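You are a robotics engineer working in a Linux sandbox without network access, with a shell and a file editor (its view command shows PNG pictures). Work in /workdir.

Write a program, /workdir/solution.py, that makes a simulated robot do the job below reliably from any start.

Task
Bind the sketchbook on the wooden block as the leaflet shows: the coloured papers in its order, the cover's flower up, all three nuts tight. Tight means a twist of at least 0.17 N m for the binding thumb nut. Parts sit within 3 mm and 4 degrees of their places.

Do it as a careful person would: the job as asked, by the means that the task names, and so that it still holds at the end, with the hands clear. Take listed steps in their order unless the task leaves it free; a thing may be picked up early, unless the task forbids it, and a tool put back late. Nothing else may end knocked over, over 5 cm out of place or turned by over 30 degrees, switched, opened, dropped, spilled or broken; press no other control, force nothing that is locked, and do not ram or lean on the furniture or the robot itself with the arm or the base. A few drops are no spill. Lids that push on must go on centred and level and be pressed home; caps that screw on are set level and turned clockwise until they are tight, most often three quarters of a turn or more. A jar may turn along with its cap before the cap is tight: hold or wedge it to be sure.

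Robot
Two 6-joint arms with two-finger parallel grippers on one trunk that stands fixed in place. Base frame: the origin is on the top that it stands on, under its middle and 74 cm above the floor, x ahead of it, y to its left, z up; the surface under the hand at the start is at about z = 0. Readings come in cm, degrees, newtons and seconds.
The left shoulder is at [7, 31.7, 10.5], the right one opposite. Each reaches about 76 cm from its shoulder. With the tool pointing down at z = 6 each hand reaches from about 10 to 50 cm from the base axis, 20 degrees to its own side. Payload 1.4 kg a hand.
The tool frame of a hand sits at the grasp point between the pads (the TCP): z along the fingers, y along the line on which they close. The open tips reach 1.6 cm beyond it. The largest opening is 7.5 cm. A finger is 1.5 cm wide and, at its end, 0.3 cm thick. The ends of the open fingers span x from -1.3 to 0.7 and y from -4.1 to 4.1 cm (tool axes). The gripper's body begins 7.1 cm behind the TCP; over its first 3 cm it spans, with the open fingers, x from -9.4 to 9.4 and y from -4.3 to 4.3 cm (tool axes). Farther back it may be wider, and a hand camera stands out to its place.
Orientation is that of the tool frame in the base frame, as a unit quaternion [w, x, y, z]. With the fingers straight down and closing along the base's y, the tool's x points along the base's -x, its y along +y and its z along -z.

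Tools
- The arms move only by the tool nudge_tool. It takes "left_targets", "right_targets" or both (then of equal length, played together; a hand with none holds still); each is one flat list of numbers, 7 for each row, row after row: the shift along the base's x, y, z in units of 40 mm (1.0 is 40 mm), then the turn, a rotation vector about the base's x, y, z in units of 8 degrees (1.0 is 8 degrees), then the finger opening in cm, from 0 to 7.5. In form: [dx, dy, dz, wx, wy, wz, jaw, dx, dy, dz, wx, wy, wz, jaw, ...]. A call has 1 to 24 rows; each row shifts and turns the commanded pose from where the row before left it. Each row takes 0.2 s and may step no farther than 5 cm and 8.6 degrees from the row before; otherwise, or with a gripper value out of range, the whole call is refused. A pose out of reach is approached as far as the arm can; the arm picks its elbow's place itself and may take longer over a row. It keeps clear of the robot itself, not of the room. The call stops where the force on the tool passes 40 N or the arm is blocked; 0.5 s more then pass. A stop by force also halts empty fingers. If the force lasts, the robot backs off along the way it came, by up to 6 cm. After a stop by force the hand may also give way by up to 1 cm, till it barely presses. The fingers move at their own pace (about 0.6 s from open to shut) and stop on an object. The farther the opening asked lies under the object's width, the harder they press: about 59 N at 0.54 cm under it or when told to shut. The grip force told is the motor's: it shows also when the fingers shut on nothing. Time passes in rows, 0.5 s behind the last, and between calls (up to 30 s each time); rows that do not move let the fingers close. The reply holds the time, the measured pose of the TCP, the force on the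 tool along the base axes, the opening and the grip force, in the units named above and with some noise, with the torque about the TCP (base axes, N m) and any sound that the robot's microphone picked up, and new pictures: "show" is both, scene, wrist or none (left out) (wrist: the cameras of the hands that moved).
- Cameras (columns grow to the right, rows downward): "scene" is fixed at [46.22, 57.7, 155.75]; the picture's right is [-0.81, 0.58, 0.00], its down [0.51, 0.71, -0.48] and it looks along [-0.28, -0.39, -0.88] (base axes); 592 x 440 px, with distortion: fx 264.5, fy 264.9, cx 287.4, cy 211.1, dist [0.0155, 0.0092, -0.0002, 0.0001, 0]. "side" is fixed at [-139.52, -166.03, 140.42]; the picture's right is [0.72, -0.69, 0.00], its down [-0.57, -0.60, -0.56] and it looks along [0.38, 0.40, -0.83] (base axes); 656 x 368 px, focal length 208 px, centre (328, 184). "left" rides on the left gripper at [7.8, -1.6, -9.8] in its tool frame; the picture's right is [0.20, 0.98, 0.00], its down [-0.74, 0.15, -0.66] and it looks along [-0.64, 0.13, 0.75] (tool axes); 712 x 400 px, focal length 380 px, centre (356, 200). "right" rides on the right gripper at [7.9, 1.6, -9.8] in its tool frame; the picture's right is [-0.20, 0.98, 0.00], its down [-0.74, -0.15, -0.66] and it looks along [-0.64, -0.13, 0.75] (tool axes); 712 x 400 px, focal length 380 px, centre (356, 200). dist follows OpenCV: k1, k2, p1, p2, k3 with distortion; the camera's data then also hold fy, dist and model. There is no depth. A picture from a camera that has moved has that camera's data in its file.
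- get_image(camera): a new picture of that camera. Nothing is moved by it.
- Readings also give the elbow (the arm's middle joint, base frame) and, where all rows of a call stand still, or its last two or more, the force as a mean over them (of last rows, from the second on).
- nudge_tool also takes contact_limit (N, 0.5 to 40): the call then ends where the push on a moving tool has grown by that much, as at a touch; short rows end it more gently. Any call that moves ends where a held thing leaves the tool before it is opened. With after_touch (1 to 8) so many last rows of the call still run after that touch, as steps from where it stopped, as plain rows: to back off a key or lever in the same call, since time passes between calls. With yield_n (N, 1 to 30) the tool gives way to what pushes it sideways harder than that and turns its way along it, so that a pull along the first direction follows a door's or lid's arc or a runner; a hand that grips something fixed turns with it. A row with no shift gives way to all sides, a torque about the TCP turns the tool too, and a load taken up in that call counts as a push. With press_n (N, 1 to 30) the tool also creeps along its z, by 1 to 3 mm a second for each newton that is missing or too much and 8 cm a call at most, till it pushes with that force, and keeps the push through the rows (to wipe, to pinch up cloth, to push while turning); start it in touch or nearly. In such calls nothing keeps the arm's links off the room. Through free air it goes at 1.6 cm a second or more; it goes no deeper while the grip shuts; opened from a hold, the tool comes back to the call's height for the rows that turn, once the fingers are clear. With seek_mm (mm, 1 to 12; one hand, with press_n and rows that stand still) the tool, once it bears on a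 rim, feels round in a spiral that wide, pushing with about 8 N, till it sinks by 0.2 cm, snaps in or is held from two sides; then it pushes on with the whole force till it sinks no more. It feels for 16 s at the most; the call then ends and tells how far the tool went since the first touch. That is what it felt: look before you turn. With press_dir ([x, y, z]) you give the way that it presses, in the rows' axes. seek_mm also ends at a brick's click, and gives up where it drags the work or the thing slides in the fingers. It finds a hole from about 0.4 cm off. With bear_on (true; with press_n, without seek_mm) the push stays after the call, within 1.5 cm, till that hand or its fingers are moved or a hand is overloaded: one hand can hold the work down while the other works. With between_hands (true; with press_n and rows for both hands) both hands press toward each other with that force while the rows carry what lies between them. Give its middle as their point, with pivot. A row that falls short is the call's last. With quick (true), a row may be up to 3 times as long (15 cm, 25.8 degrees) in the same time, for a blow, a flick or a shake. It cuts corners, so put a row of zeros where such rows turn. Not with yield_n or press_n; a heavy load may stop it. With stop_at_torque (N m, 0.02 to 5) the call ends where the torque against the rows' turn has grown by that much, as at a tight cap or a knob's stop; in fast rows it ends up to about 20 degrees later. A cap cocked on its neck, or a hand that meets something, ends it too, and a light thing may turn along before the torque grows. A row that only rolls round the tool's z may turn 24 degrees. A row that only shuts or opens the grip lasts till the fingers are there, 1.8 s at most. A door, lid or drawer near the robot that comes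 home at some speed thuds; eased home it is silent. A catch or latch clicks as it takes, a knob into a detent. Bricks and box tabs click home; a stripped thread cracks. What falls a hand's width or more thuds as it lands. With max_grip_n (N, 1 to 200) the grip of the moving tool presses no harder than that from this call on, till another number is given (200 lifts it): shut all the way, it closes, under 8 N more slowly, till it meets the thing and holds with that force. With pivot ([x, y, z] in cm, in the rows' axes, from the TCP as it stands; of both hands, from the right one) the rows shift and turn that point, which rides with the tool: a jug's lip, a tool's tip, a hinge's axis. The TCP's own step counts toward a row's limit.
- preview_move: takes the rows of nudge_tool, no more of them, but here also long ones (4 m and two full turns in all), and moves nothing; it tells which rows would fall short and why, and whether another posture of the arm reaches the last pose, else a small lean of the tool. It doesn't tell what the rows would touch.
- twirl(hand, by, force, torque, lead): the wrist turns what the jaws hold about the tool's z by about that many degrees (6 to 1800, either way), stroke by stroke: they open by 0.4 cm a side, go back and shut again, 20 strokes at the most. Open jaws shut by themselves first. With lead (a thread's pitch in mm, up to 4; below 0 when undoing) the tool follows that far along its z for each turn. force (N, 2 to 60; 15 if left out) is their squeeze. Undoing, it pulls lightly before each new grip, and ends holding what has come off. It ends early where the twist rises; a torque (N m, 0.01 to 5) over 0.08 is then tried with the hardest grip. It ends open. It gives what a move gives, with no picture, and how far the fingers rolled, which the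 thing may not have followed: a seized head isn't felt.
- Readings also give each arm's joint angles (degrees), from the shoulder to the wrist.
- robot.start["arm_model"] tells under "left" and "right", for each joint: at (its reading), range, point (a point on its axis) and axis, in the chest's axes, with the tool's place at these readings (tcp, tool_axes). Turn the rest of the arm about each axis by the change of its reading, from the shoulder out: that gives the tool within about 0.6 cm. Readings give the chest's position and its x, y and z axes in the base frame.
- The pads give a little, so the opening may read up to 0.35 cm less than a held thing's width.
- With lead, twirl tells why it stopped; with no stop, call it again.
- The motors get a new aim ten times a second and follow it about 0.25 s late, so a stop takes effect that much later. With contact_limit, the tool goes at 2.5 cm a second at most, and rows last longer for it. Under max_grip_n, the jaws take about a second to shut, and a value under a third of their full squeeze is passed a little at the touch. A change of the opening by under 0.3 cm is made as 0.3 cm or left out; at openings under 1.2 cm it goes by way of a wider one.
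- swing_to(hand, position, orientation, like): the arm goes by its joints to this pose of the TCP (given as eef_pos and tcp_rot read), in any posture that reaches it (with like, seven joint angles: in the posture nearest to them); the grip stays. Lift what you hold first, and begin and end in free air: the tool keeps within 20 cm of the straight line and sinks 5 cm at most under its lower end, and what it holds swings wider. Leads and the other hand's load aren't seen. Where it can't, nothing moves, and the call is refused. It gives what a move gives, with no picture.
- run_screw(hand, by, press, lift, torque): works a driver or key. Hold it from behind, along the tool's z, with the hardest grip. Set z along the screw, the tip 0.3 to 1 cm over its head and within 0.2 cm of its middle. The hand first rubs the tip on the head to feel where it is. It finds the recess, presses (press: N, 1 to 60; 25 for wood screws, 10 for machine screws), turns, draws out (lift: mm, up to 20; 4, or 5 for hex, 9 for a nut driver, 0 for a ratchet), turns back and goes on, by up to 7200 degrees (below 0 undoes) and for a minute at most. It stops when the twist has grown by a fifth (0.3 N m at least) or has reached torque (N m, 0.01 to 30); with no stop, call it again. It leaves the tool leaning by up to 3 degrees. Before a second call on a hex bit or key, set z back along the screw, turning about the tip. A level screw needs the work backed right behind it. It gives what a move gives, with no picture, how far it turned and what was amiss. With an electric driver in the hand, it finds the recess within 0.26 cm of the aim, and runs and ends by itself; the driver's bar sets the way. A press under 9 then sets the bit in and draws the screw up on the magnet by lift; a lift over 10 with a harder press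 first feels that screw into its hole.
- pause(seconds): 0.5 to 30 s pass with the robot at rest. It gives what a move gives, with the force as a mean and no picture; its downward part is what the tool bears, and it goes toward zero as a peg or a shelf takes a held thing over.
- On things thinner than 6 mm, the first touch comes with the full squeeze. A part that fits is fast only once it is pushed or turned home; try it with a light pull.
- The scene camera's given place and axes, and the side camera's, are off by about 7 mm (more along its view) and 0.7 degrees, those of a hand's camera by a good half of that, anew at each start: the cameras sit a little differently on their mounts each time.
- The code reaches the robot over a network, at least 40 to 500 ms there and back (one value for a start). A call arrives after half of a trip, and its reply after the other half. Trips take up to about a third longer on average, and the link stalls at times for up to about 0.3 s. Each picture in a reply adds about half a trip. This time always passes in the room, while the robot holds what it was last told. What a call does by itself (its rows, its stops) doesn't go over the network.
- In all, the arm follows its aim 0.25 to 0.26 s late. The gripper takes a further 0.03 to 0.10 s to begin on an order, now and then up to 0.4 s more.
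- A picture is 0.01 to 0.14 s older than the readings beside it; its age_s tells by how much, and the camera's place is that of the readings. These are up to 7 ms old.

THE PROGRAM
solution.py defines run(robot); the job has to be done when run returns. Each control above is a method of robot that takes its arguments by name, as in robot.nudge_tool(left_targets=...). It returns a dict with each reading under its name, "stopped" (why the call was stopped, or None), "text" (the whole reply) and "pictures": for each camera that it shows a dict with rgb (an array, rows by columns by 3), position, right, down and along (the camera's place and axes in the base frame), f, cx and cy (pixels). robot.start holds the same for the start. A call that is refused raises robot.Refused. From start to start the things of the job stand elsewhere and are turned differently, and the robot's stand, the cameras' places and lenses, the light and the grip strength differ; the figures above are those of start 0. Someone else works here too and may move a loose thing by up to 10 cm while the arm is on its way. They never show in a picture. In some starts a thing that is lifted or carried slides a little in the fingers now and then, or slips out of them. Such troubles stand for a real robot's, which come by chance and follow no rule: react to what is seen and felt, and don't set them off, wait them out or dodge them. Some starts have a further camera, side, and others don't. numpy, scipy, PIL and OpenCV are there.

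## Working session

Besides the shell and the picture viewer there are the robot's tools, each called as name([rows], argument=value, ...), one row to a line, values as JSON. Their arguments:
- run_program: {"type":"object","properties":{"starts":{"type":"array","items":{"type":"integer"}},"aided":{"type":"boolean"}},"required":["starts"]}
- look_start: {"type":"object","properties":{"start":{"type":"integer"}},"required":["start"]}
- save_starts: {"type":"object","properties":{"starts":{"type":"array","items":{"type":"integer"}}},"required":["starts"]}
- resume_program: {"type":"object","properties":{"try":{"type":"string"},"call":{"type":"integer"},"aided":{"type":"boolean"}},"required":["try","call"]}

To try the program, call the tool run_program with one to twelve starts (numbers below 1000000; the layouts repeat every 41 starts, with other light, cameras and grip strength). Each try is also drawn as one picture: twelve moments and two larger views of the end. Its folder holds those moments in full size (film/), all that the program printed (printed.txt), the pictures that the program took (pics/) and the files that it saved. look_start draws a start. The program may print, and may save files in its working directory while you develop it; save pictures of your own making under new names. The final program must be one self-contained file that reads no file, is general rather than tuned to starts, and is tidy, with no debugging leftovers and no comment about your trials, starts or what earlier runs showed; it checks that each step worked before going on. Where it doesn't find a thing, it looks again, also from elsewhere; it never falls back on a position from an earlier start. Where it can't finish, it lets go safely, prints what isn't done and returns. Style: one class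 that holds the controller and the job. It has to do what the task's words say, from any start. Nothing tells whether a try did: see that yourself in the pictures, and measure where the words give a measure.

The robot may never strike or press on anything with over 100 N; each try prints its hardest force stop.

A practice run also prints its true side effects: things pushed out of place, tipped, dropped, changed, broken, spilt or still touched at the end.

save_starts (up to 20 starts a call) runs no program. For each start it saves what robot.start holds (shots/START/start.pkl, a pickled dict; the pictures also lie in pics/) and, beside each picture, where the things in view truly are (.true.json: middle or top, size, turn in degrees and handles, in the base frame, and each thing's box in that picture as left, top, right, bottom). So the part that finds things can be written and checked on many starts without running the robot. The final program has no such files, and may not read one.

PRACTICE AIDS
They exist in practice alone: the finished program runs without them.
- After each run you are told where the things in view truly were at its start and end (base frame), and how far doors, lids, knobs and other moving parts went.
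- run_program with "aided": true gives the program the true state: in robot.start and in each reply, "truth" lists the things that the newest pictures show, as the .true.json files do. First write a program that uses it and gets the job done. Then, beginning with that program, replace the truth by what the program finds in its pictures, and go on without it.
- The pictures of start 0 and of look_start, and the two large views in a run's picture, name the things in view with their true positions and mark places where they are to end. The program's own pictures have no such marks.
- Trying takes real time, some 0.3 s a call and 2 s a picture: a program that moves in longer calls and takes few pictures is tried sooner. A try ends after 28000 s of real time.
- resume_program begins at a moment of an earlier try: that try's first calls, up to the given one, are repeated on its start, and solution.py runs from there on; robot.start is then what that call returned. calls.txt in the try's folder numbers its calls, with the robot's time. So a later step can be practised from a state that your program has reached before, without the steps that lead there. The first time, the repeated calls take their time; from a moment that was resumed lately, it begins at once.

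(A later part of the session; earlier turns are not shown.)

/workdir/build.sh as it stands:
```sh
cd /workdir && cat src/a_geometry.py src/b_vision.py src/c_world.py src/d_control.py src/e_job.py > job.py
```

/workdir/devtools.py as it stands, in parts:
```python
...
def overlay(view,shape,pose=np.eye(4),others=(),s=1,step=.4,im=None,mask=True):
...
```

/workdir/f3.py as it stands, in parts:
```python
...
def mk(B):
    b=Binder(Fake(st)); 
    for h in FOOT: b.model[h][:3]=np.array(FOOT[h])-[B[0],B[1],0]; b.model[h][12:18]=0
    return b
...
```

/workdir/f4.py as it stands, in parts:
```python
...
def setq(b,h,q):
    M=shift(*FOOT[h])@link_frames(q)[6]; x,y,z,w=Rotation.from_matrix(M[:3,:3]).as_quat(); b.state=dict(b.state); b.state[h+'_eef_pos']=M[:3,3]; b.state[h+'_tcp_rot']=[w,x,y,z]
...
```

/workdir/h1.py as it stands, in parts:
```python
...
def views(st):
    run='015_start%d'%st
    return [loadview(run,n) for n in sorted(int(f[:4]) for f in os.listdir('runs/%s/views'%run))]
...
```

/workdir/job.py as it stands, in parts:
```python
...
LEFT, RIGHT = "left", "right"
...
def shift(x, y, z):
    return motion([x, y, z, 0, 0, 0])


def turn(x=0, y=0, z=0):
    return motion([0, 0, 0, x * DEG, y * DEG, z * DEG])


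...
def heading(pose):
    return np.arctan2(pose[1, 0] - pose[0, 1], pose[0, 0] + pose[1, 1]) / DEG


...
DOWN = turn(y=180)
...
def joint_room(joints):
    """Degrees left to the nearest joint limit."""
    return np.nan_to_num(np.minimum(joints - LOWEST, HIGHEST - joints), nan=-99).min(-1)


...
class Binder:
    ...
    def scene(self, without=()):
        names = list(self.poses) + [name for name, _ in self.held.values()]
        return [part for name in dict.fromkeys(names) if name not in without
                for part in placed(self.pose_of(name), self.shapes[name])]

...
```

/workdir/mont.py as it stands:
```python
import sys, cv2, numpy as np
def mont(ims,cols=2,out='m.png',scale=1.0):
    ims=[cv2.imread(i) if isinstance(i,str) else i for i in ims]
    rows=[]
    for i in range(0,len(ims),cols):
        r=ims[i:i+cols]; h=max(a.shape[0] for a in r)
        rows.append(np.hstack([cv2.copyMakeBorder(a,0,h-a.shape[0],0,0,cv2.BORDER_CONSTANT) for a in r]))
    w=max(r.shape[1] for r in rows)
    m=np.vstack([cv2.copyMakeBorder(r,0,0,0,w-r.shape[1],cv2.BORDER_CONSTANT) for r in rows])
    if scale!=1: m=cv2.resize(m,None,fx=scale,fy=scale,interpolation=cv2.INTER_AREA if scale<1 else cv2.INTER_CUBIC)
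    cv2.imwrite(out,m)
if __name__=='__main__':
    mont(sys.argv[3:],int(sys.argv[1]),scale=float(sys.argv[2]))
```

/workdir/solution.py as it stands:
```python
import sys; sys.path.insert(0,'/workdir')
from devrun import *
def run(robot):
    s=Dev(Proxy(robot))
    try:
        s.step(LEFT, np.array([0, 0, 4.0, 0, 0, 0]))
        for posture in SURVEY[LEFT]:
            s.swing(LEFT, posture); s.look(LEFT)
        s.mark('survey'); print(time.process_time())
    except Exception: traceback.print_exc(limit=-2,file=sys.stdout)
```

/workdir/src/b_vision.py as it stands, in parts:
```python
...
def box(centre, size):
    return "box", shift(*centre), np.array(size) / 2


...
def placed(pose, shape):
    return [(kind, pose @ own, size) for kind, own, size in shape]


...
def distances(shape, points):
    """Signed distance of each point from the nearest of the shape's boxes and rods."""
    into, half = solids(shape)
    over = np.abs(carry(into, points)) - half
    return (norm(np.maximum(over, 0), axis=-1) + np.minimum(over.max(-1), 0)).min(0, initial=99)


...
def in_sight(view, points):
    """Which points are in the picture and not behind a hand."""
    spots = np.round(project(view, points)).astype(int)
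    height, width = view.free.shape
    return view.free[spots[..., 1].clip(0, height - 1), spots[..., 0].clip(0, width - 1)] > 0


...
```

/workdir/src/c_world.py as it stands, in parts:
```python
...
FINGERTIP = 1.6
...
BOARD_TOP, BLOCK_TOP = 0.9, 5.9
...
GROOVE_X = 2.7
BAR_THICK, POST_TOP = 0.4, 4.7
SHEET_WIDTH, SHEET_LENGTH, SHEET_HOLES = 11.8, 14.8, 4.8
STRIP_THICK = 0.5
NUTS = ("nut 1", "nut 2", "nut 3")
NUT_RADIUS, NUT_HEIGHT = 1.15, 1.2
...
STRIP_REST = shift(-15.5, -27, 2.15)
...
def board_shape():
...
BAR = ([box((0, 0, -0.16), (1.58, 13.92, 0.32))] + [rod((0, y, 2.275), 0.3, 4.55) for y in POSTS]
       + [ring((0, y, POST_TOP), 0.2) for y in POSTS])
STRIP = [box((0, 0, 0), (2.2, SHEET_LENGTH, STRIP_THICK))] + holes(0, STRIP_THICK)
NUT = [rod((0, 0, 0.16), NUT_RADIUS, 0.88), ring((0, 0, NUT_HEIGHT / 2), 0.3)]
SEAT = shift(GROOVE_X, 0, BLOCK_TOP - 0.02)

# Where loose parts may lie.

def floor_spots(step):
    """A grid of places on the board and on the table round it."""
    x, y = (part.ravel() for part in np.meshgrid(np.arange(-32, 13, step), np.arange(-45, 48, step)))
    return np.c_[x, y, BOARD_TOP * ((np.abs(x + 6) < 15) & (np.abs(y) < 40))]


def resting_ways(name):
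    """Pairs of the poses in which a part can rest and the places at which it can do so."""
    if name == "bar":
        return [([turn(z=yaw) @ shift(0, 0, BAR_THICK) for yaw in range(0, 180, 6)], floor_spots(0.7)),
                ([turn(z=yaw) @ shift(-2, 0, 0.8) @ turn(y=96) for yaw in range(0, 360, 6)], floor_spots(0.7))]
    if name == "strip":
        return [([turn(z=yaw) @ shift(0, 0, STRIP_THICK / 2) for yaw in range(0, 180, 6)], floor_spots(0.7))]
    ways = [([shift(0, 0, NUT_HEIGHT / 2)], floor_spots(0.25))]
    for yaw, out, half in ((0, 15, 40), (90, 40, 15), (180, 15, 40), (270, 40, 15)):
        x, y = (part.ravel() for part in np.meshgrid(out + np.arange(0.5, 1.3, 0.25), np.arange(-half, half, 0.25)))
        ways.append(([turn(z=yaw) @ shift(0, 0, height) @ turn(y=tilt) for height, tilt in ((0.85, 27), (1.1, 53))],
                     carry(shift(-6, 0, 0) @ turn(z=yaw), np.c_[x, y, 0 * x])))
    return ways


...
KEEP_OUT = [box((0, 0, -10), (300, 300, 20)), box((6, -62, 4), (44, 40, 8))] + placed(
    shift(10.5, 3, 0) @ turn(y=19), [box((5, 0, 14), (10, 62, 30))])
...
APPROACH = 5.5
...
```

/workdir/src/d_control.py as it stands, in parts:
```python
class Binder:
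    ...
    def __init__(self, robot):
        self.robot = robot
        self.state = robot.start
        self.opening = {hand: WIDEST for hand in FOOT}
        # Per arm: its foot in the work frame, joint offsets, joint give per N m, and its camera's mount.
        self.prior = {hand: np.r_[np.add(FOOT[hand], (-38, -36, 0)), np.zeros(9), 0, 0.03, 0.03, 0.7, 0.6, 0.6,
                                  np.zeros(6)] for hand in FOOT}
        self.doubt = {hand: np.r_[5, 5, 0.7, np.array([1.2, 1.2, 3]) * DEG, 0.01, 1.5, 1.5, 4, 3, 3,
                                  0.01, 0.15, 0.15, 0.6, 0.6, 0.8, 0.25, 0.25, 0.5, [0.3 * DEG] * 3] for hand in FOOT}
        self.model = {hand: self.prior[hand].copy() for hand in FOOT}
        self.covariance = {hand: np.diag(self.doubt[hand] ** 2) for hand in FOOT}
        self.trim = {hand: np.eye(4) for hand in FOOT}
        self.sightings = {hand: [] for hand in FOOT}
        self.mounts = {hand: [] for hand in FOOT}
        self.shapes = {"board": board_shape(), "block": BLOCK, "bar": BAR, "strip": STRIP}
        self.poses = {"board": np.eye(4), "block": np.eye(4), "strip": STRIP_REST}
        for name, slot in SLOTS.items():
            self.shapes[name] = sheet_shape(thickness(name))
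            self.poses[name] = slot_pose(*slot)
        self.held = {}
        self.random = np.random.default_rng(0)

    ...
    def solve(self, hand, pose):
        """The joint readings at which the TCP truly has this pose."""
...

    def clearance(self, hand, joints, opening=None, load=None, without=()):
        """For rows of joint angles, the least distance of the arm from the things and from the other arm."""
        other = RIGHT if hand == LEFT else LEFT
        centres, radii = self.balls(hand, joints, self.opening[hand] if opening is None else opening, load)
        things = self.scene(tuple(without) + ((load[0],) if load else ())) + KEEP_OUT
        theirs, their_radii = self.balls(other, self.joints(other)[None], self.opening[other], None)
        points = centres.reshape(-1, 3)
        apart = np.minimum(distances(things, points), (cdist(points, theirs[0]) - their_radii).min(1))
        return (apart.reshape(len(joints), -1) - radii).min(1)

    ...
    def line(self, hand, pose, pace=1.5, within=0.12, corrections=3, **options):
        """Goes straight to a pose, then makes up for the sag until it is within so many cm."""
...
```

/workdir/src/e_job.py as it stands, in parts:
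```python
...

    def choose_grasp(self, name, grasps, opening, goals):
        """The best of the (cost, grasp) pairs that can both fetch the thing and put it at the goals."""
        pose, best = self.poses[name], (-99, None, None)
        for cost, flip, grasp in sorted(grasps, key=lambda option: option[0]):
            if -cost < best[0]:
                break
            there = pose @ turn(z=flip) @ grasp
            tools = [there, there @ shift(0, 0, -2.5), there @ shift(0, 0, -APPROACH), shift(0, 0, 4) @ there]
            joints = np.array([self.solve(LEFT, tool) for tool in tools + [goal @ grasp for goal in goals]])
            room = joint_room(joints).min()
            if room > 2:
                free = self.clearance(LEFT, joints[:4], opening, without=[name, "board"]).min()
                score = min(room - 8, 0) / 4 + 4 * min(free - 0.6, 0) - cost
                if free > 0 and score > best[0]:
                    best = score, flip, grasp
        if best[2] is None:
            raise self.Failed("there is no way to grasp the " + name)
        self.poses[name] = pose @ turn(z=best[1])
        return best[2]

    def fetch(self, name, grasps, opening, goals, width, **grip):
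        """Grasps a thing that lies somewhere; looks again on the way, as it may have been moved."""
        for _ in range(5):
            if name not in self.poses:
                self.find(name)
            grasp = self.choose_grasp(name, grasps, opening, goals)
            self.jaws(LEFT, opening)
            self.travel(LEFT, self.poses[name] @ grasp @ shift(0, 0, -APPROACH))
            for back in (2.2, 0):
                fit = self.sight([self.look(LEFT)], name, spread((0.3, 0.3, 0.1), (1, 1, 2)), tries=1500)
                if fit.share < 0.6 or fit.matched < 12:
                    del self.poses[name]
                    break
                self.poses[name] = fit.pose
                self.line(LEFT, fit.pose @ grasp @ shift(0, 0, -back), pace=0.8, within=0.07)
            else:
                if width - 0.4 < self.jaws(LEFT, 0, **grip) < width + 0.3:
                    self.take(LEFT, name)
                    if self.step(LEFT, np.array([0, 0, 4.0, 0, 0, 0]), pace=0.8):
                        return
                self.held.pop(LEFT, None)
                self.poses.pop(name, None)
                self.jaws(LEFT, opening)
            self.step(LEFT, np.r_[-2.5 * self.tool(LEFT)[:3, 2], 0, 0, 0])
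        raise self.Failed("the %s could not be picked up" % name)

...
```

```bash
cd /workdir && ls runs | tr '\n' ' '; ls runs/014_start2; cat runs/014_start2/solution.py 2>/dev/null; tail -60 runs/014_start2/dev.log | cut -c1-200; python - <<'E'
import json,glob,collections,numpy as np
R=collections.defaultdict(set); n=0
for d in sorted(glob.glob('shots/*')):
    T={}
    for f in glob.glob(d+'/pics/*.true.json')+glob.glob(d+'/*.true.json'):
        j=json.load(open(f)); j=j if isinstance(j,list) else j.get('things',j)
        for t in j: T[t['name']]=t
    if 'binding block' not in T: print(d,'noblock'); continue
    n+=1; B=np.array(T['binding block']['centre'])
    for k,t in T.items():
        if 'paper' in k or 'cover' in k or 'strip' in k or 'leaflet' in k: R[k].add((tuple(np.round((np.array(t['centre'])-B)[:2]).tolist()),round(t['yaw']),round(t['tilt'])))
print(n)
for k in R: print(k,R[k])
E
```

```text
004_start2 005_start0 006_start2 007_start10 007_start2 007_start4 008_start2 009_start10 009_start2 009_start4 010_start10 011_start2 012_start2 013_start2 014_start2 015_start12 015_start13 015_start14 015_start17 015_start21 015_start24 015_start31 015_start33 015_start38 015_start40 015_start5 015_start8 calls.txt
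dev.log
film
film.png
ov
pics
printed.txt
solution.py
state_83.pkl
state_91.pkl
state_93.pkl
views
import sys; sys.path.insert(0,'/workdir')
from devrun import *
class A(Dev):
    def find(s,name):
        s.poses[name]=shift(*(np.array({'nut0':[26.8,33.8,1.5],'nut1':[29.8,21,1.5],'nut2':[20.2,29,1.5]}[name])-s.B()))
    def arc(s,tip,by,**k):
        T=s.tool(LEFT); n=int(abs(by)/7.5)+1
        P=np.array([link_frames(s.solve(LEFT,shift(*tip)@turn(z=by*i/n)@shift(*-tip)@T))[6] for i in range(n+1)])
        r=s.play(LEFT,list(gap(P[:-1],P[1:])),**k); s.log('arc',by,'went',f6(gap(T,s.tool(LEFT))),'at',s.tool(LEFT)[:3,3],s.stat(LEFT),s.state['left_gripper_force']); return r
def run(robot):
    s=A.resume(robot,'009_start2',70)
    try:
        for n in('nut0','nut1','nut2'): s.shapes[n]=NUT; s.find(n)
        name='nut0'
        G=shift(0,0,-0.3)@DOWN@turn(y=-8)@shift(0,0,-FINGERTIP)
        s.fetch(name,[(abs(f)/200,f,G) for f in range(-180,180,15)],4.2,[],2.4,max_grip_n=25)
        s.mark('held')
        tip=carry(s.poses['bar'],[0,0,POST_TOP]); on=shift(*tip)@shift(0,0,NUT_HEIGHT/2)@turn(z=75)
        s.travel(LEFT,s.hold_at(LEFT,shift(0,0,1.5)@on),pace=2.5)
        def watch():
            v=s.look(LEFT); s.poses['bar']=s.sight([v],'bar',spread((0.05,0.05,0.02),(0.1,0.3,0.3))).pose
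            return s.sight([v],name,spread(0.08,(0.7,0.7,0.01)),step=.12).pose
        s.align(LEFT,shift(0,0,.4)@on,watch,.08,rounds=3)
        s.mark('above')
        s.step(LEFT,np.array([0,0,-.8,0,0,0]),pace=.1); watch()
        s.mark('down')
        T0=s.tool(LEFT)
        for k in range(9):
            if not s.arc(tip,-150,stop_at_torque=.12,**(dict(press_n=2,press_dir=[0,0,-1]) if k==0 else {})): break
            s.let_go(LEFT,3.4) if LEFT in s.held else s.jaws(LEFT,3.4); watch(); s.arc(tip,150); s.line(LEFT,T0,within=.1,corrections=1); s.jaws(LEFT,0)
        else: return
        s.state=s.robot.pause(seconds=.6); s.log(s.stat(LEFT)); watch()
        s.jaws(LEFT,3.4); s.line(LEFT,shift(*tip)@turn(z=75-heading(s.tool(LEFT)@inverse(G)))@shift(*-tip)@s.tool(LEFT)); s.jaws(LEFT,0,max_grip_n=200);watch()
        for k in range(25):
            s.arc(tip,-4)
            if k%4==3: watch()
        s.jaws(LEFT,3.4); watch()
    except Exception: traceback.print_exc(limit=-2,file=sys.stdout)
103 sight nut0 0.80 93 at [2.70 -0.10 10.75 | 1.18 1.59 -74.64] d [-0.09 -0.03 -0.06 | 2.11 0.42 -0.01] truth [-11.2 -13.    1.5] y-48 t0 [-20.8  -5.    1.5] y28 t0 [ 2.7  0.1 10.8] y127 t0
104 arc 150 went [0.14 -0.47 0.16 | -0.43 0.13 149.33] at [ 2.78 -0.3  12.27] F[-3.  1. -1.] T[-0.03 -0.01 -0.04] w3.37 0.0
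106  line left [ 2.75 -0.22 12.07] err [-0.03 0.01 -0.09 | 0.24 0.13 0.28] F[ 0. -0. -0.] T[-0.02  0.04  0.01] w3.37 room 12
107  jaws left 0 F[2. 0. 1.] T[ 0.02 -0.01  0.  ] w2.31 g 21.9
108 arc -150 went [0.03 0.56 0.00 | -0.73 -0.30 -149.38] at [ 2.73  0.34 12.  ] F[3. 1. 1.] T[-0.01 -0.02  0.07] w2.27 22.3
109  jaws left 3.4 F[ 1. -0.  0.] T[-0.01  0.03  0.04] w3.37 g 0.2
110 locate left 0.76 605  [-0.00 0.01 -0.01 | -0.08 0.04 0.04]
110 sight bar 0.78 146 at [2.67 -0.09 5.91 | -0.21 0.25 -0.74] d [-0.00 0.01 -0.01 | 0.01 0.03 -0.01] truth [2.7 0.  8. ] y90 t0
110 sight nut0 0.84 97 at [2.69 -0.08 10.72 | 0.94 1.63 -74.64] d [-0.10 -0.01 -0.09 | 1.96 0.59 -0.01] truth [-11.2 -13.    1.5] y-48 t0 [-20.8  -5.    1.5] y28 t0 [ 2.7  0.  10.7] y-18 t0
111 arc 150 went [0.04 -0.53 0.15 | -0.02 0.16 149.41] at [ 2.75 -0.25 12.14] F[-2. -0. -2.] T[ 0.03 -0.02  0.  ] w3.37 0.0
113  line left [ 2.75 -0.22 12.07] err [-0.01 0.06 -0.02 | 0.13 -0.15 0.31] F[-3. -1. -1.] T[ 0.02 -0.03  0.02] w3.37 room 13
114  jaws left 0 F[3. 1. 4.] T[ 0.02 -0.03  0.  ] w2.31 g 21.3
115 arc -150 went [-0.10 0.41 -0.03 | 0.60 0.21 -149.72] at [ 2.62  0.23 12.04] F[3. 1. 2.] T[0.05 0.01 0.04] w2.31 21.5
116  jaws left 3.4 F[ 3. -0.  1.] T[ 0.   -0.01  0.02] w3.41 g 0.2
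117 locate left 0.76 584  [-0.01 0.05 0.02 | 0.04 -0.02 0.03]
117 sight bar 0.79 155 at [2.68 -0.08 5.91 | -0.20 0.18 -0.75] d [0.01 0.01 -0.00 | 0.01 -0.07 -0.01] truth [2.7 0.1 8. ] y89 t0
117 sight nut0 0.82 95 at [2.69 -0.07 10.68 | 1.15 1.42 -74.64] d [-0.10 0.00 -0.13 | 2.00 0.31 -0.00] truth [-11.2 -13.    1.5] y-48 t0 [-20.8  -5.    1.5] y28 t0 [ 2.7  0.1 10.7] y-168 t0
118 arc 150 went [0.25 -0.74 -0.09 | -0.23 -0.11 149.43] at [ 2.79 -0.45 11.89] F[4. 1. 1.] T[-0.02  0.04  0.  ] w3.41 0.1
120  line left [ 2.75 -0.22 12.07] err [-0.03 0.02 0.10 | 0.00 -0.14 0.17] F[4. 0. 2.] T[0.   0.04 0.01] w3.41 room 12
121  jaws left 0 F[3. 1. 3.] T[0.01 0.03 0.03] w2.16 g 23.0
122 arc -150 went [-0.08 0.67 -0.02 | 0.25 -0.02 -149.66] at [ 2.63  0.46 12.28] F[4. 1. 2.] T[0.08 0.02 0.04] w2.16 22.2
123  jaws left 3.4 F[2. 1. 0.] T[0.07 0.01 0.04] w3.37 g 0.1
124 locate left 0.77 611  [-0.01 0.04 -0.03 | 0.05 0.01 0.03]
124 sight bar 0.79 156 at [2.69 -0.08 5.91 | -0.23 0.21 -0.69] d [0.01 0.00 -0.00 | -0.03 0.03 0.06] truth [2.7 0.  8. ] y90 t0
124 sight nut0 0.84 98 at [2.71 -0.07 10.62 | 1.00 1.48 -74.64] d [-0.08 0.00 -0.18 | 1.92 0.44 -0.01] truth [-11.2 -13.    1.5] y-48 t0 [-20.8  -5.    1.5] y28 t0 [ 2.7  0.  10.6] y38 t0
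125 arc 150 went [0.35 -0.98 -0.00 | -0.49 0.07 149.32] at [ 2.87 -0.55 12.19] F[ 0.  0. -2.] T[-0.01 -0.05 -0.08] w3.37 0.0
127  line left [ 2.75 -0.22 12.07] err [-0.12 0.00 -0.16 | 0.03 0.28 0.07] F[4. 1. 1.] T[-0.04  0.02  0.06] w3.37 room 12
128  jaws left 0 F[ 1. -0.  2.] T[0.02 0.01 0.01] w2.29 g 21.2
129 arc -150 went [-0.13 0.54 -0.03 | 0.58 0.81 -149.57] at [ 2.58  0.37 12.02] F[4. 1. 4.] T[0.   0.05 0.05] w2.27 20.8
130  jaws left 3.4 F[-0. -0. -1.] T[-0.03  0.    0.01] w3.37 g 0.0
131 locate left 0.78 600  [0.00 -0.01 0.04 | -0.07 -0.02 -0.07]
131 sight bar 0.78 149 at [2.68 -0.07 5.91 | -0.22 0.19 -0.74] d [-0.00 0.01 0.00 | 0.01 -0.02 -0.06] truth [2.7 0.  8. ] y89 t0
131 sight nut0 0.87 101 at [2.70 -0.04 10.60 | 1.16 1.32 -74.64] d [-0.09 0.02 -0.21 | 1.95 0.23 -0.00] truth [-11.2 -13.    1.5] y-48 t0 [-20.8  -5.    1.5] y28 t0 [ 2.7  0.  10.6] y-110 t0
132 arc 150 went [0.09 -1.04 -0.04 | -0.99 -0.91 148.98] at [ 2.69 -0.67 12.04] F[3. 0. 1.] T[-0.04  0.01 -0.05] w3.37 0.0
133  line left [ 2.75 -0.22 12.07] err [-0.04 0.01 -0.01 | 0.08 -0.08 0.14] F[-3. -2. -2.] T[ 0.02 -0.03 -0.02] w3.37 room 13
134  jaws left 0 F[3. 0. 4.] T[0.03 0.02 0.01] w2.31 g 21.9
135 arc -150 went [-0.11 0.56 -0.05 | 0.29 0.67 -149.56] at [ 2.58  0.37 12.02] F[-4. -0. -0.] T[ 0.09 -0.02  0.01] w2.29 21.7
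136  jaws left 3.4 F[2. 0. 1.] T[0.01 0.02 0.04] w3.39 g 0.0
137 locate left 0.79 617  [0.03 0.09 -0.00 | 0.06 0.05 0.08]
137 sight bar 0.81 157 at [2.68 -0.07 5.91 | -0.22 0.24 -0.72] d [-0.00 0.00 -0.00 | -0.01 0.05 0.03] truth [2.7 0.  8. ] y90 t0
137 sight nut0 0.85 99 at [2.70 -0.05 10.55 | 0.62 1.81 -74.64] d [-0.09 0.02 -0.25 | 1.83 0.90 -0.01] truth [-11.2 -13.    1.5] y-48 t0 [-20.8  -5.    1.5] y28 t0 [ 2.7  0.  10.6] y100 t0
138 arc 150 went [0.19 -0.99 0.05 | -0.76 -0.42 149.46] at [ 2.79 -0.6  12.01] F[ 4. -0.  1.] T[ 0.03 -0.04  0.  ] w3.39 0.0
140  line left [ 2.75 -0.22 12.07] err [-0.18 0.02 -0.06 | 0.12 0.40 -0.07] F[1. 0. 1.] T[-0.02  0.05  0.  ] w3.39 room 12
141  jaws left 0 F[-1. -1.  0.] T[-0.03 -0.03  0.  ] w2.18 g 22.0
142 arc -150 went [0.05 0.61 0.00 | 0.05 0.31 -149.68] at [ 2.67  0.45 12.03] F[2. 1. 1.] T[0.05 0.01 0.02] w2.18 22.2
143  jaws left 3.4 F[2. 1. 1.] T[0.   0.04 0.01] w3.37 g 0.1
144 locate left 0.76 587  [-0.03 -0.01 -0.03 | -0.05 -0.02 0.01]
144 sight bar 0.79 156 at [2.71 -0.07 5.91 | -0.24 -0.00 -0.51] d [0.03 -0.00 0.01 | -0.02 -0.25 0.21] truth [2.7 0.  8. ] y90 t0
144 sight nut0 0.87 101 at [2.71 -0.03 10.52 | 1.07 1.82 -74.64] d [-0.08 0.04 -0.29 | 2.17 0.65 -0.01] truth [-11.2 -13.    1.5] y-48 t0 [-20.8  -5.    1.5] y28 t0 [ 2.7  0.  10.5] y-51 t0
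145 arc 150 went [0.30 -0.96 0.03 | -0.09 -0.39 149.08] at [ 2.86 -0.59 11.97] F[ 1.  0. -1.] T[ 0.01 -0.02 -0.01] w3.37 0.1
146  line left [ 2.75 -0.22 12.07] err [0.01 -0.02 -0.05 | 0.05 0.22 -0.07] F[-0.  0. -0.] T[0.01 0.01 0.01] w3.37 room 12
147  jaws left 0 F[-2. -1. -0.] T[-0.01 -0.04  0.01] w2.27 g 20.4
148 arc -150 went [-0.16 0.62 0.01 | 0.32 0.66 -149.49] at [ 2.57  0.42 12.03] F[3. 2. 0.] T[0.   0.01 0.06] w2.27 19.9
149  jaws left 3.4 F[-0. -0. -0.] T[-0.01  0.   -0.02] w3.37 g 0.3
150 locate left 0.73 567  [0.06 0.01 0.07 | 0.01 0.04 -0.10]
150 sight bar 0.77 148 at [2.68 -0.06 5.91 | -0.24 0.24 -0.54] d [-0.03 0.01 -0.00 | 0.00 0.24 -0.03] truth [ 2.7 -0.1  8. ] y90 t0
150 sight nut0 0.86 100 at [2.69 -0.02 10.51 | 1.21 1.54 -74.64] d [-0.11 0.04 -0.30 | 2.11 0.37 -0.01] truth [-11.2 -13.    1.5] y-48 t0 [-20.8  -5.    1.5] y28 t0 [ 2.7 -0.1 10.5] y161 t0
151 arc 150 went [0.06 -1.22 0.15 | -0.63 -0.82 148.90] at [ 2.65 -0.76 12.19] F[ 3. -0.  1.] T[-0.03  0.   -0.04] w3.37 0.1
153  line left [ 2.75 -0.22 12.07] err [0.03 0.08 -0.07 | -0.02 0.31 0.32] F[-2. -1. -0.] T[ 0.01  0.   -0.01] w3.37 room 12
154  jaws left 0 F[-3. -0.  0.] T[-0.02  0.    0.04] w2.31 g 21.0
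44
back cover {((-3.0, -26.0), 90, 90)}
white paper block {((1.0, 26.0), 90, 90)}
yellow paper block {((5.0, -26.0), 90, 90)}
pink paper block {((5.0, 26.0), 90, 90)}
blue paper block {((-7.0, -26.0), 90, 90)}
green paper block {((-3.0, 26.0), 90, 90)}
brown paper block {((1.0, -26.0), 90, 90)}
front cover {((-7.0, 26.0), 90, 90)}
spine strip {((-16.0, -27.0), -90, 0)}
bookbinding leaflet {((21.0, 0.0), -90, 0), ((20.0, -1.0), -90, 0)}
```

```bash
cd /workdir && python - <<'E'
c=open('src/c_world.py').read()
c=c.replace('''SEAT = shift(GROOVE_X, 0, BLOCK_TOP - 0.02)
''','''SEAT = shift(GROOVE_X, 0, BLOCK_TOP - 0.02)
FINISHED = [box((GROOVE_X - SHEET_HOLES, 0, 8), (SHEET_WIDTH, SHEET_LENGTH, 4))] + placed(SEAT, BAR)
''')
c=c.replace('''    if name == "strip":
        return [([turn(z=yaw) @ shift(0, 0, STRIP_THICK / 2) for yaw in range(0, 180, 6)], floor_spots(0.7))]
''','''    if name == "strip":
        return [([np.eye(4)], STRIP_REST[None, :3, 3]),
                ([turn(z=yaw) @ shift(0, 0, STRIP_THICK / 2) for yaw in range(0, 180, 6)], floor_spots(0.7))]
''')
c+='''

def pinch(height, lean, yaw=0, along=0):
    """A grasp from above with the fingertips at this height in the part, leaning about their closing line."""
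    return shift(0, along, height) @ turn(z=yaw) @ DOWN @ turn(y=-lean) @ shift(0, 0, -FINGERTIP)


# Per loose part: jaw opening, width and force of the grip, half its width and the depth of its underside, how far
# it may lean when it is put down, and (cost, turn of the part, grasp) for fitting it and for only moving it.
NUT_GRASP = pinch(-0.3, 8)
LOOSE = {
    "bar": SimpleNamespace(
        opening=2.6, width=0.6, force=200, half=0.8, under=BAR_THICK, leans=(0, -6, 6, -12, 12),
        fitting=[(abs(yaw) / 40 + abs(lean - 5) / 20, flip, pinch(1.8, lean, yaw))
                 for flip in (0, 180) for yaw in range(-60, 61, 20) for lean in range(-15, 36, 10)],
        moving=[(abs(lean) / 40 + back, flip, pinch(0.9, lean) @ shift(0, 0, -back))
                for flip in (0, 180) for lean in range(-60, 61, 5) for back in (0, 0.15, 0.3)]),
    "strip": SimpleNamespace(
        opening=3.8, width=2.2, force=200, half=1.1, under=STRIP_THICK / 2, leans=(0,), moving=[],
        fitting=[(abs(lean - 10) / 20 + 9 * (height + 0.15), flip, pinch(height, lean, -90 * side, -1.3 * side))
                 for flip in (0, 180) for side in (-1, 1) for lean in (-10, 0, 10, 20) for height in (-0.15, -0.05)]),
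    "nut": SimpleNamespace(
        opening=4.2, width=2.4, force=25, half=NUT_RADIUS, under=NUT_HEIGHT / 2, leans=(0, -10, 10, -20, 20, -30, 30),
        fitting=[(abs(flip) / 200 + abs(lean - 8) / 8, flip, pinch(-0.3, lean))
                 for flip in range(-180, 180, 15) for lean in (0, 8, 16)],
        moving=[(abs(flip) / 200 + abs(lean) / 20 + 3 * back, flip, pinch(-0.3, lean) @ shift(0, 0, -back))
                for flip in range(-180, 180, 15) for lean in range(-60, 61, 10) for back in (0, 0.3)])}
LOOSE.update({name: LOOSE["nut"] for name in NUTS})
'''
open('src/c_world.py','w').write(c)
d=open('src/d_control.py').read()
d=d.replace('''    def clearance(self, hand, joints, opening=None, load=None, without=()):''','''    def clearance(self, hand, joints, opening=None, load=None, without=(), extra=()):''')
d=d.replace('''if load else ())) + KEEP_OUT''','''if load else ())) + KEEP_OUT + list(extra)''')
d=d.replace('''"bar": BAR, "strip": STRIP}''','''"bar": BAR, "strip": STRIP}
        self.shapes.update({name: NUT for name in NUTS})''')
open('src/d_control.py','w').write(d)
e=open('src/e_job.py').read()
a=e.index('    def choose_grasp'); z=e.index('    def fetch')
e=e[:a]+'''    def roomiest(self, options, opening, goals=lambda choice: [], **scene):
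        """Of (cost, TCP pose, choice) options, the choice that the left hand can come down on with most room."""
        best, chosen = -99, None
        for cost, tool, choice in sorted(options, key=lambda option: option[0]):
            if -cost < best:
                break
            if joint_room(self.solve(LEFT, tool)) < 2:
                continue
            tools = [tool, shift(0, 0, 0.5) @ tool, tool @ shift(0, 0, -2.5), tool @ shift(0, 0, -APPROACH),
                     shift(0, 0, 4) @ tool]
            joints = np.array([self.solve(LEFT, pose) for pose in tools + goals(choice)])
            room = joint_room(joints).min()
            if room > 2:
                free = self.clearance(LEFT, joints[:5], opening, **scene)
                score = min(room - 8, 0) / 4 + 4 * min(free[1:].min() - 0.55, 0) - cost
                if free.min() > 0 and score > best:
                    best, chosen = score, choice
        return chosen

    def choose_grasp(self, name, grasps, goals=(), without=(), extra=()):
        """The part's pose, turned in its symmetry, and a grasp that can both fetch it and put it at the goals."""
        pose = self.poses[name]
        options = [(cost, pose @ turn(z=flip) @ grasp, (pose @ turn(z=flip), grasp)) for cost, flip, grasp in grasps]
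        options = [option for option in options if abs(option[1][2, 1]) < 0.3 or name not in NUTS]
        return self.roomiest(options, LOOSE[name].opening, lambda choice: [goal @ choice[1] for goal in goals],
                             without=(name, *without), extra=extra)

'''+e[z:]
open('src/e_job.py','w').write(e)
E
sh build.sh; cat > h3.py <<'E'
from f4 import *
import time,sys
L=pickle.load(open('layouts.pkl','rb')); k=list(L)[0] if isinstance(L,dict) else 0; print(type(L),L[k])
E
python h3.py; python - <<'E'
import json,glob
for f in glob.glob('/workdir/shots/33/pics/*scene*.true.json'):
    for t in json.load(open(f)): print(t)
E
```

```text
<class 'dict'> (array([41., 34.,  0.]), [(array([-15.8,  -2.8,   1.5]), 0), (array([ 1. , 13.4,  1.5]), 0)], [(array([-12.2,  24.7,   3.5]), 89.0, 0)])
time_s
things
```

```bash
cd /workdir && python - <<'E'
import json,glob
for f in glob.glob('/workdir/shots/33/pics/*scene*.true.json'):
    for t in json.load(open(f))['things']:
        if 'leaf' in t['name']: print(t)
E
cat > h3.py <<'E'
from f4 import *
import time,sys
L=pickle.load(open('layouts.pkl','rb'))
def desc(r):
    if r is None: return 'NONE'
    p,g=r; t=p@g; return 'y%.0f w%.0f l%.0f'%(heading(t@inverse(DOWN)),np.degrees(np.arccos(-t[2,2])),np.degrees(np.arctan2(g[0,2],-g[2,2])))
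part=int(sys.argv[1])
for st in list(L)[part::2]:
    B,nuts,bar=L[st]; b=mk(B); setq(b,RIGHT,PARKED[RIGHT]); out=[]
    for i,(c,t) in enumerate(nuts): b.poses[NUTS[i]]=shift(*c)@turn(y=-t)
    for c,yaw,t in bar[:1]:
        if t<20:
            b.poses['bar']=shift(*c)@turn(z=yaw-90)@shift(0,0,-2.2)
            r=b.choose_grasp('bar',LOOSE['bar'].fitting,[SEAT,shift(0,0,3)@SEAT]); 
            if r is None or t: out.append('bar%s t%d '%(c,t)+desc(r))
        else:
            for f in (0,180):
                b.poses['bar']=shift(*c)@turn(z=yaw-90+f)@turn(y=96)@shift(0,0,-2.2); out.append('barT '+desc(b.choose_grasp('bar',LOOSE['bar'].moving)))
    b.poses['bar']=SEAT
    for i,(c,t) in enumerate(nuts):
        n=NUTS[i]; r=b.choose_grasp(n,LOOSE[n].fitting,without=ORDER+('strip',),extra=FINISHED)
        if r is None: out.append('%s t%d late:%s early:%s'%(c.round(1),t,desc(b.choose_grasp(n,LOOSE[n].moving,without=ORDER+('strip',),extra=FINISHED)),desc(b.choose_grasp(n,LOOSE[n].moving))))
        elif t: out.append('t%d fit %s'%(t,desc(r)))
    print(st,B[:2],len(nuts),len(bar),' | '.join(out),flush=True)
E
time (python h3.py 0 > o0.txt & python h3.py 1 > o1.txt; wait); cat o0.txt o1.txt | sort -n
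```

```text
0 [41. 34.] 2 1 
1 [41. 34.] 1 1 
2 [41. 34.] 3 1 
3 [41. 34.] 0 1 
4 [36. 39.] 2 1 
5 [41. 34.] 0 1 bar[-22.4  30.2   3.3] t7 y54 w5 l5
6 [41. 34.] 2 1 t26 fit y0 w34 l8
7 [41. 34.] 2 1 
8 [41. 34.] 2 1 
9 [41. 34.] 2 1 
10 [41. 39.] 1 1 
11 [41. 34.] 3 1 
12 [41. 34.] 2 1 t52 fit y-180 w44 l8
13 [36. 34.] 3 1 
14 [36. 34.] 2 1 [-22.1  -4.6   0.9] t31 late:y0 w21 l-10 early:y0 w21 l-10
15 [41. 34.] 3 1 [-9.7 -4.3  1.5] t0 late:y0 w40 l40 early:y-75 w0 l0
16 [41. 34.] 2 1 
17 [36. 39.] 2 1 bar[-22.4  32.6   3.3] t10 y147 w5 l5 | t23 fit y0 w31 l8
18 [36. 39.] 1 1 
19 [41. 34.] 0 1 
20 [41. 34.] 1 1 t22 fit y0 w30 l8
21 [41. 34.] 2 1 barT NONE | barT y11 w51 l-45
22 [41. 34.] 1 1 
23 [36. 39.] 2 1 
24 [36. 34.] 2 0 t57 fit y-180 w41 l16
25 [41. 34.] 3 1 [-10.1   5.5   1.5] t0 late:y150 w20 l-20 early:y0 w0 l0
26 [41. 34.] 2 1 
27 [41. 34.] 0 1 
28 [36. 39.] 3 1 
29 [41. 34.] 1 1 
30 [41. 39.] 2 1 
31 [41. 34.] 3 1 t24 fit y0 w32 l8
32 [41. 34.] 1 1 
33 [41. 34.] 0 1 
34 [41. 34.] 3 1 
35 [41. 34.] 0 1 
36 [41. 34.] 0 1 
37 [41. 34.] 2 1 
38 [36. 34.] 1 0 
39 [41. 34.] 1 1 
40 [41. 34.] 1 1 
real	0m4.099s
user	0m5.434s
sys	0m0.452s
```

```bash
cd /workdir && python - <<'E'
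import cv2,glob
a=cv2.imread(glob.glob('shots/33/pics/*scene.png')[0]); a=cv2.resize(a[150:350,200:460],None,fx=3,fy=3,interpolation=cv2.INTER_CUBIC)
from h1 import *
vs=views(33); c=np.array([10.2,26.7,.6])
v=[v for v in vs if in_sight(v,c[None])[0]][0]
im=overlay(v,NUT,shift(*c),mask=False)
from mont import mont
mont([a,im],2)
E
cat > h4.py <<'E'
from f4 import *
import sys
B=eval(sys.argv[1]); b=mk(B); setq(b,RIGHT,PARKED[RIGHT]); b.poses['bar']=SEAT; n=NUTS[0]
print(B)
for x in np.arange(11,-29,-2.5):
    s=''
    for y in np.arange(40,-41,-2.5):
        z=1.5 if abs(x+6)<15 else .6; b.poses[n]=shift(x,y,z)
        if distances(b.scene([n,'board']),np.array([[x,y,z]]))[0]<1.2 or distances(board_shape()[1:],np.array([[x,y,z]]))[0]<1.2: s+='#'; continue
        late=dict(without=ORDER+('strip',),extra=FINISHED)
        s+='.' if b.choose_grasp(n,LOOSE[n].fitting,**late) else 'l' if b.choose_grasp(n,LOOSE[n].moving,**late) else 'e' if b.choose_grasp(n,LOOSE[n].moving) else 'X'
    print('%6.1f'%x,s,flush=True)
E
time (python h4.py '(41,34)' > o0.txt & python h4.py '(41,39)' > o1.txt; wait); paste o0.txt o1.txt
```

```text
(41, 34)	(41, 39)
  11.0 llXXXXXXXXXXXXXXXXXXXXXXXXXlllllX	  11.0 XXXXXXXXXXXXXXXXXXXXXXXXXXXll.llX
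   8.5 llllllll.................l.l..lll	   8.5 Xlllllllll...............l.l...ll
   6.0 lll#######.............#######.ll	   6.0 lll#######.............#######..l
   3.5 lll######...#########...######..l	   3.5 lll######...#########...######..l
   1.0 lll#######..#########..#######..l	   1.0 lll#######..#########..#######...
  -1.5 ll..##.#....#########....#.##...l	  -1.5 llll##.#....#########....#.##....
  -4.0 l..#######..#########..#######..l	  -4.0 lll#######..#########..#######...
  -6.5 l..#######...leeeeel...#######..l	  -6.5 lll#######...leeeeel...#######..l
  -9.0 ....##.#......lllll......#.##...l	  -9.0 ll..##.#......lllll......#.##...l
 -11.5 .................ll.............l	 -11.5 l...............................l
 -14.0 ........................#######.l	 -14.0 l.......................#######.l
 -16.5 ........................#######..	 -16.5 l.......................#######..
 -19.0 ..........................#.#....	 -19.0 ..........................#.#....
 -21.5 .lllllllllllllllllllllllllllllll.	 -21.5 .lllllllllllllllllllllllllllllll.
 -24.0 .................................	 -24.0 .................................
 -26.5 .................................	 -26.5 .................................
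real	2m18.366s
user	4m13.494s
sys	0m20.187s
```

View /workdir/m.png

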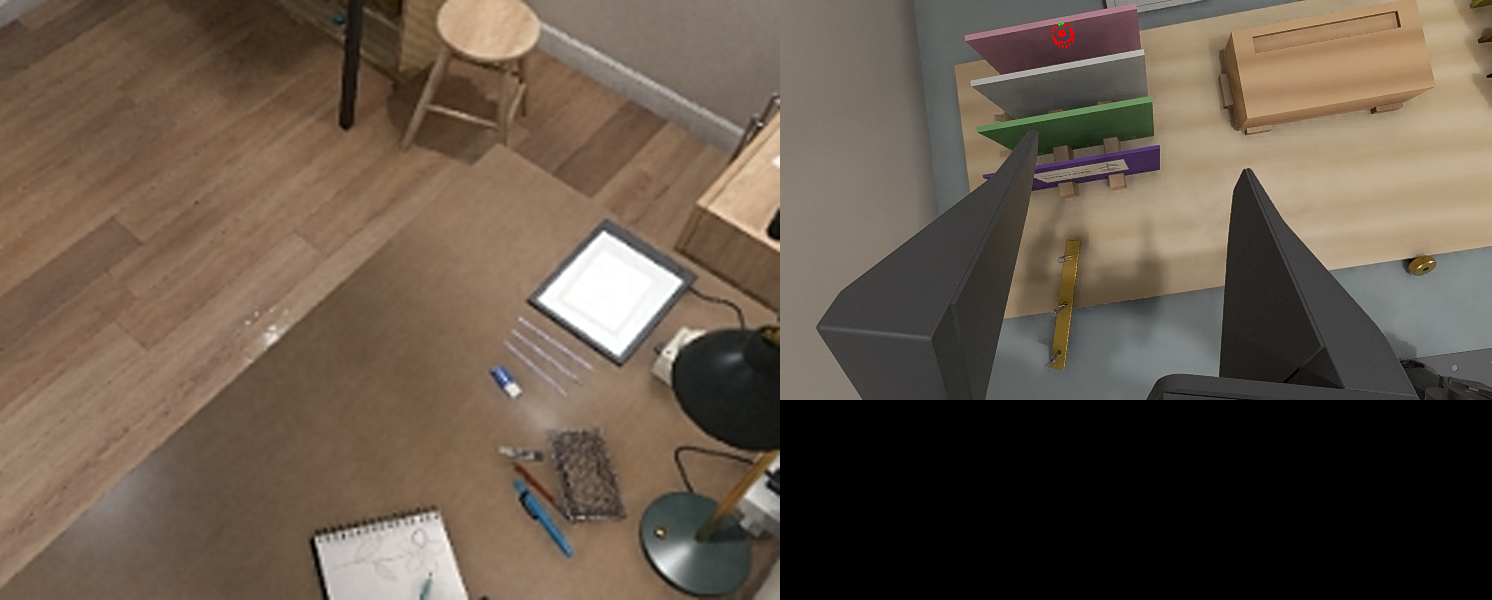

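```bash
cd /workdir && cat > h5.py <<'E'
from h1 import *
for st in (33,13,17):
  vs=views(st)
  print([t for v in vs for t in v.truth or [] if 'leaflet' in t['name']][0], [t['centre'] for v in vs for t in v.truth or [] if 'binding block' in t['name']][0])
vs=views(33); ims=[]
for v in vs:
    c=np.array([[12,25,3.]]); c2=np.array([[12,0,3.]])
    if in_sight(v,c)[0] or in_sight(v,c2)[0]: ims.append(overlay(v,KEEP_OUT[2:]+placed(shift(10.2,26.7,.6),NUT),mask=False,step=1))
print(len(ims)); mont(ims[:4],2)
E
python h5.py
```

```text
{'name': 'bookbinding leaflet', 'centre': [62.0, 34.0, 13.3], 'size': [42.0, 19.3, 26.5], 'yaw': -90.0, 'tilt': 0, 'foot_top_z': [0.0, 26.5]} [41.0, 34.0, 3.4]
{'name': 'bookbinding leaflet', 'centre': [57.0, 34.0, 13.3], 'size': [42.0, 19.3, 26.5], 'yaw': -90.0, 'tilt': 0, 'foot_top_z': [0.0, 26.5]} [36.0, 34.0, 3.4]
{'name': 'bookbinding leaflet', 'centre': [57.0, 39.0, 13.3], 'size': [42.0, 19.3, 26.5], 'yaw': -90.0, 'tilt': 0, 'foot_top_z': [0.0, 26.5]} [36.0, 39.0, 3.4]
6
```

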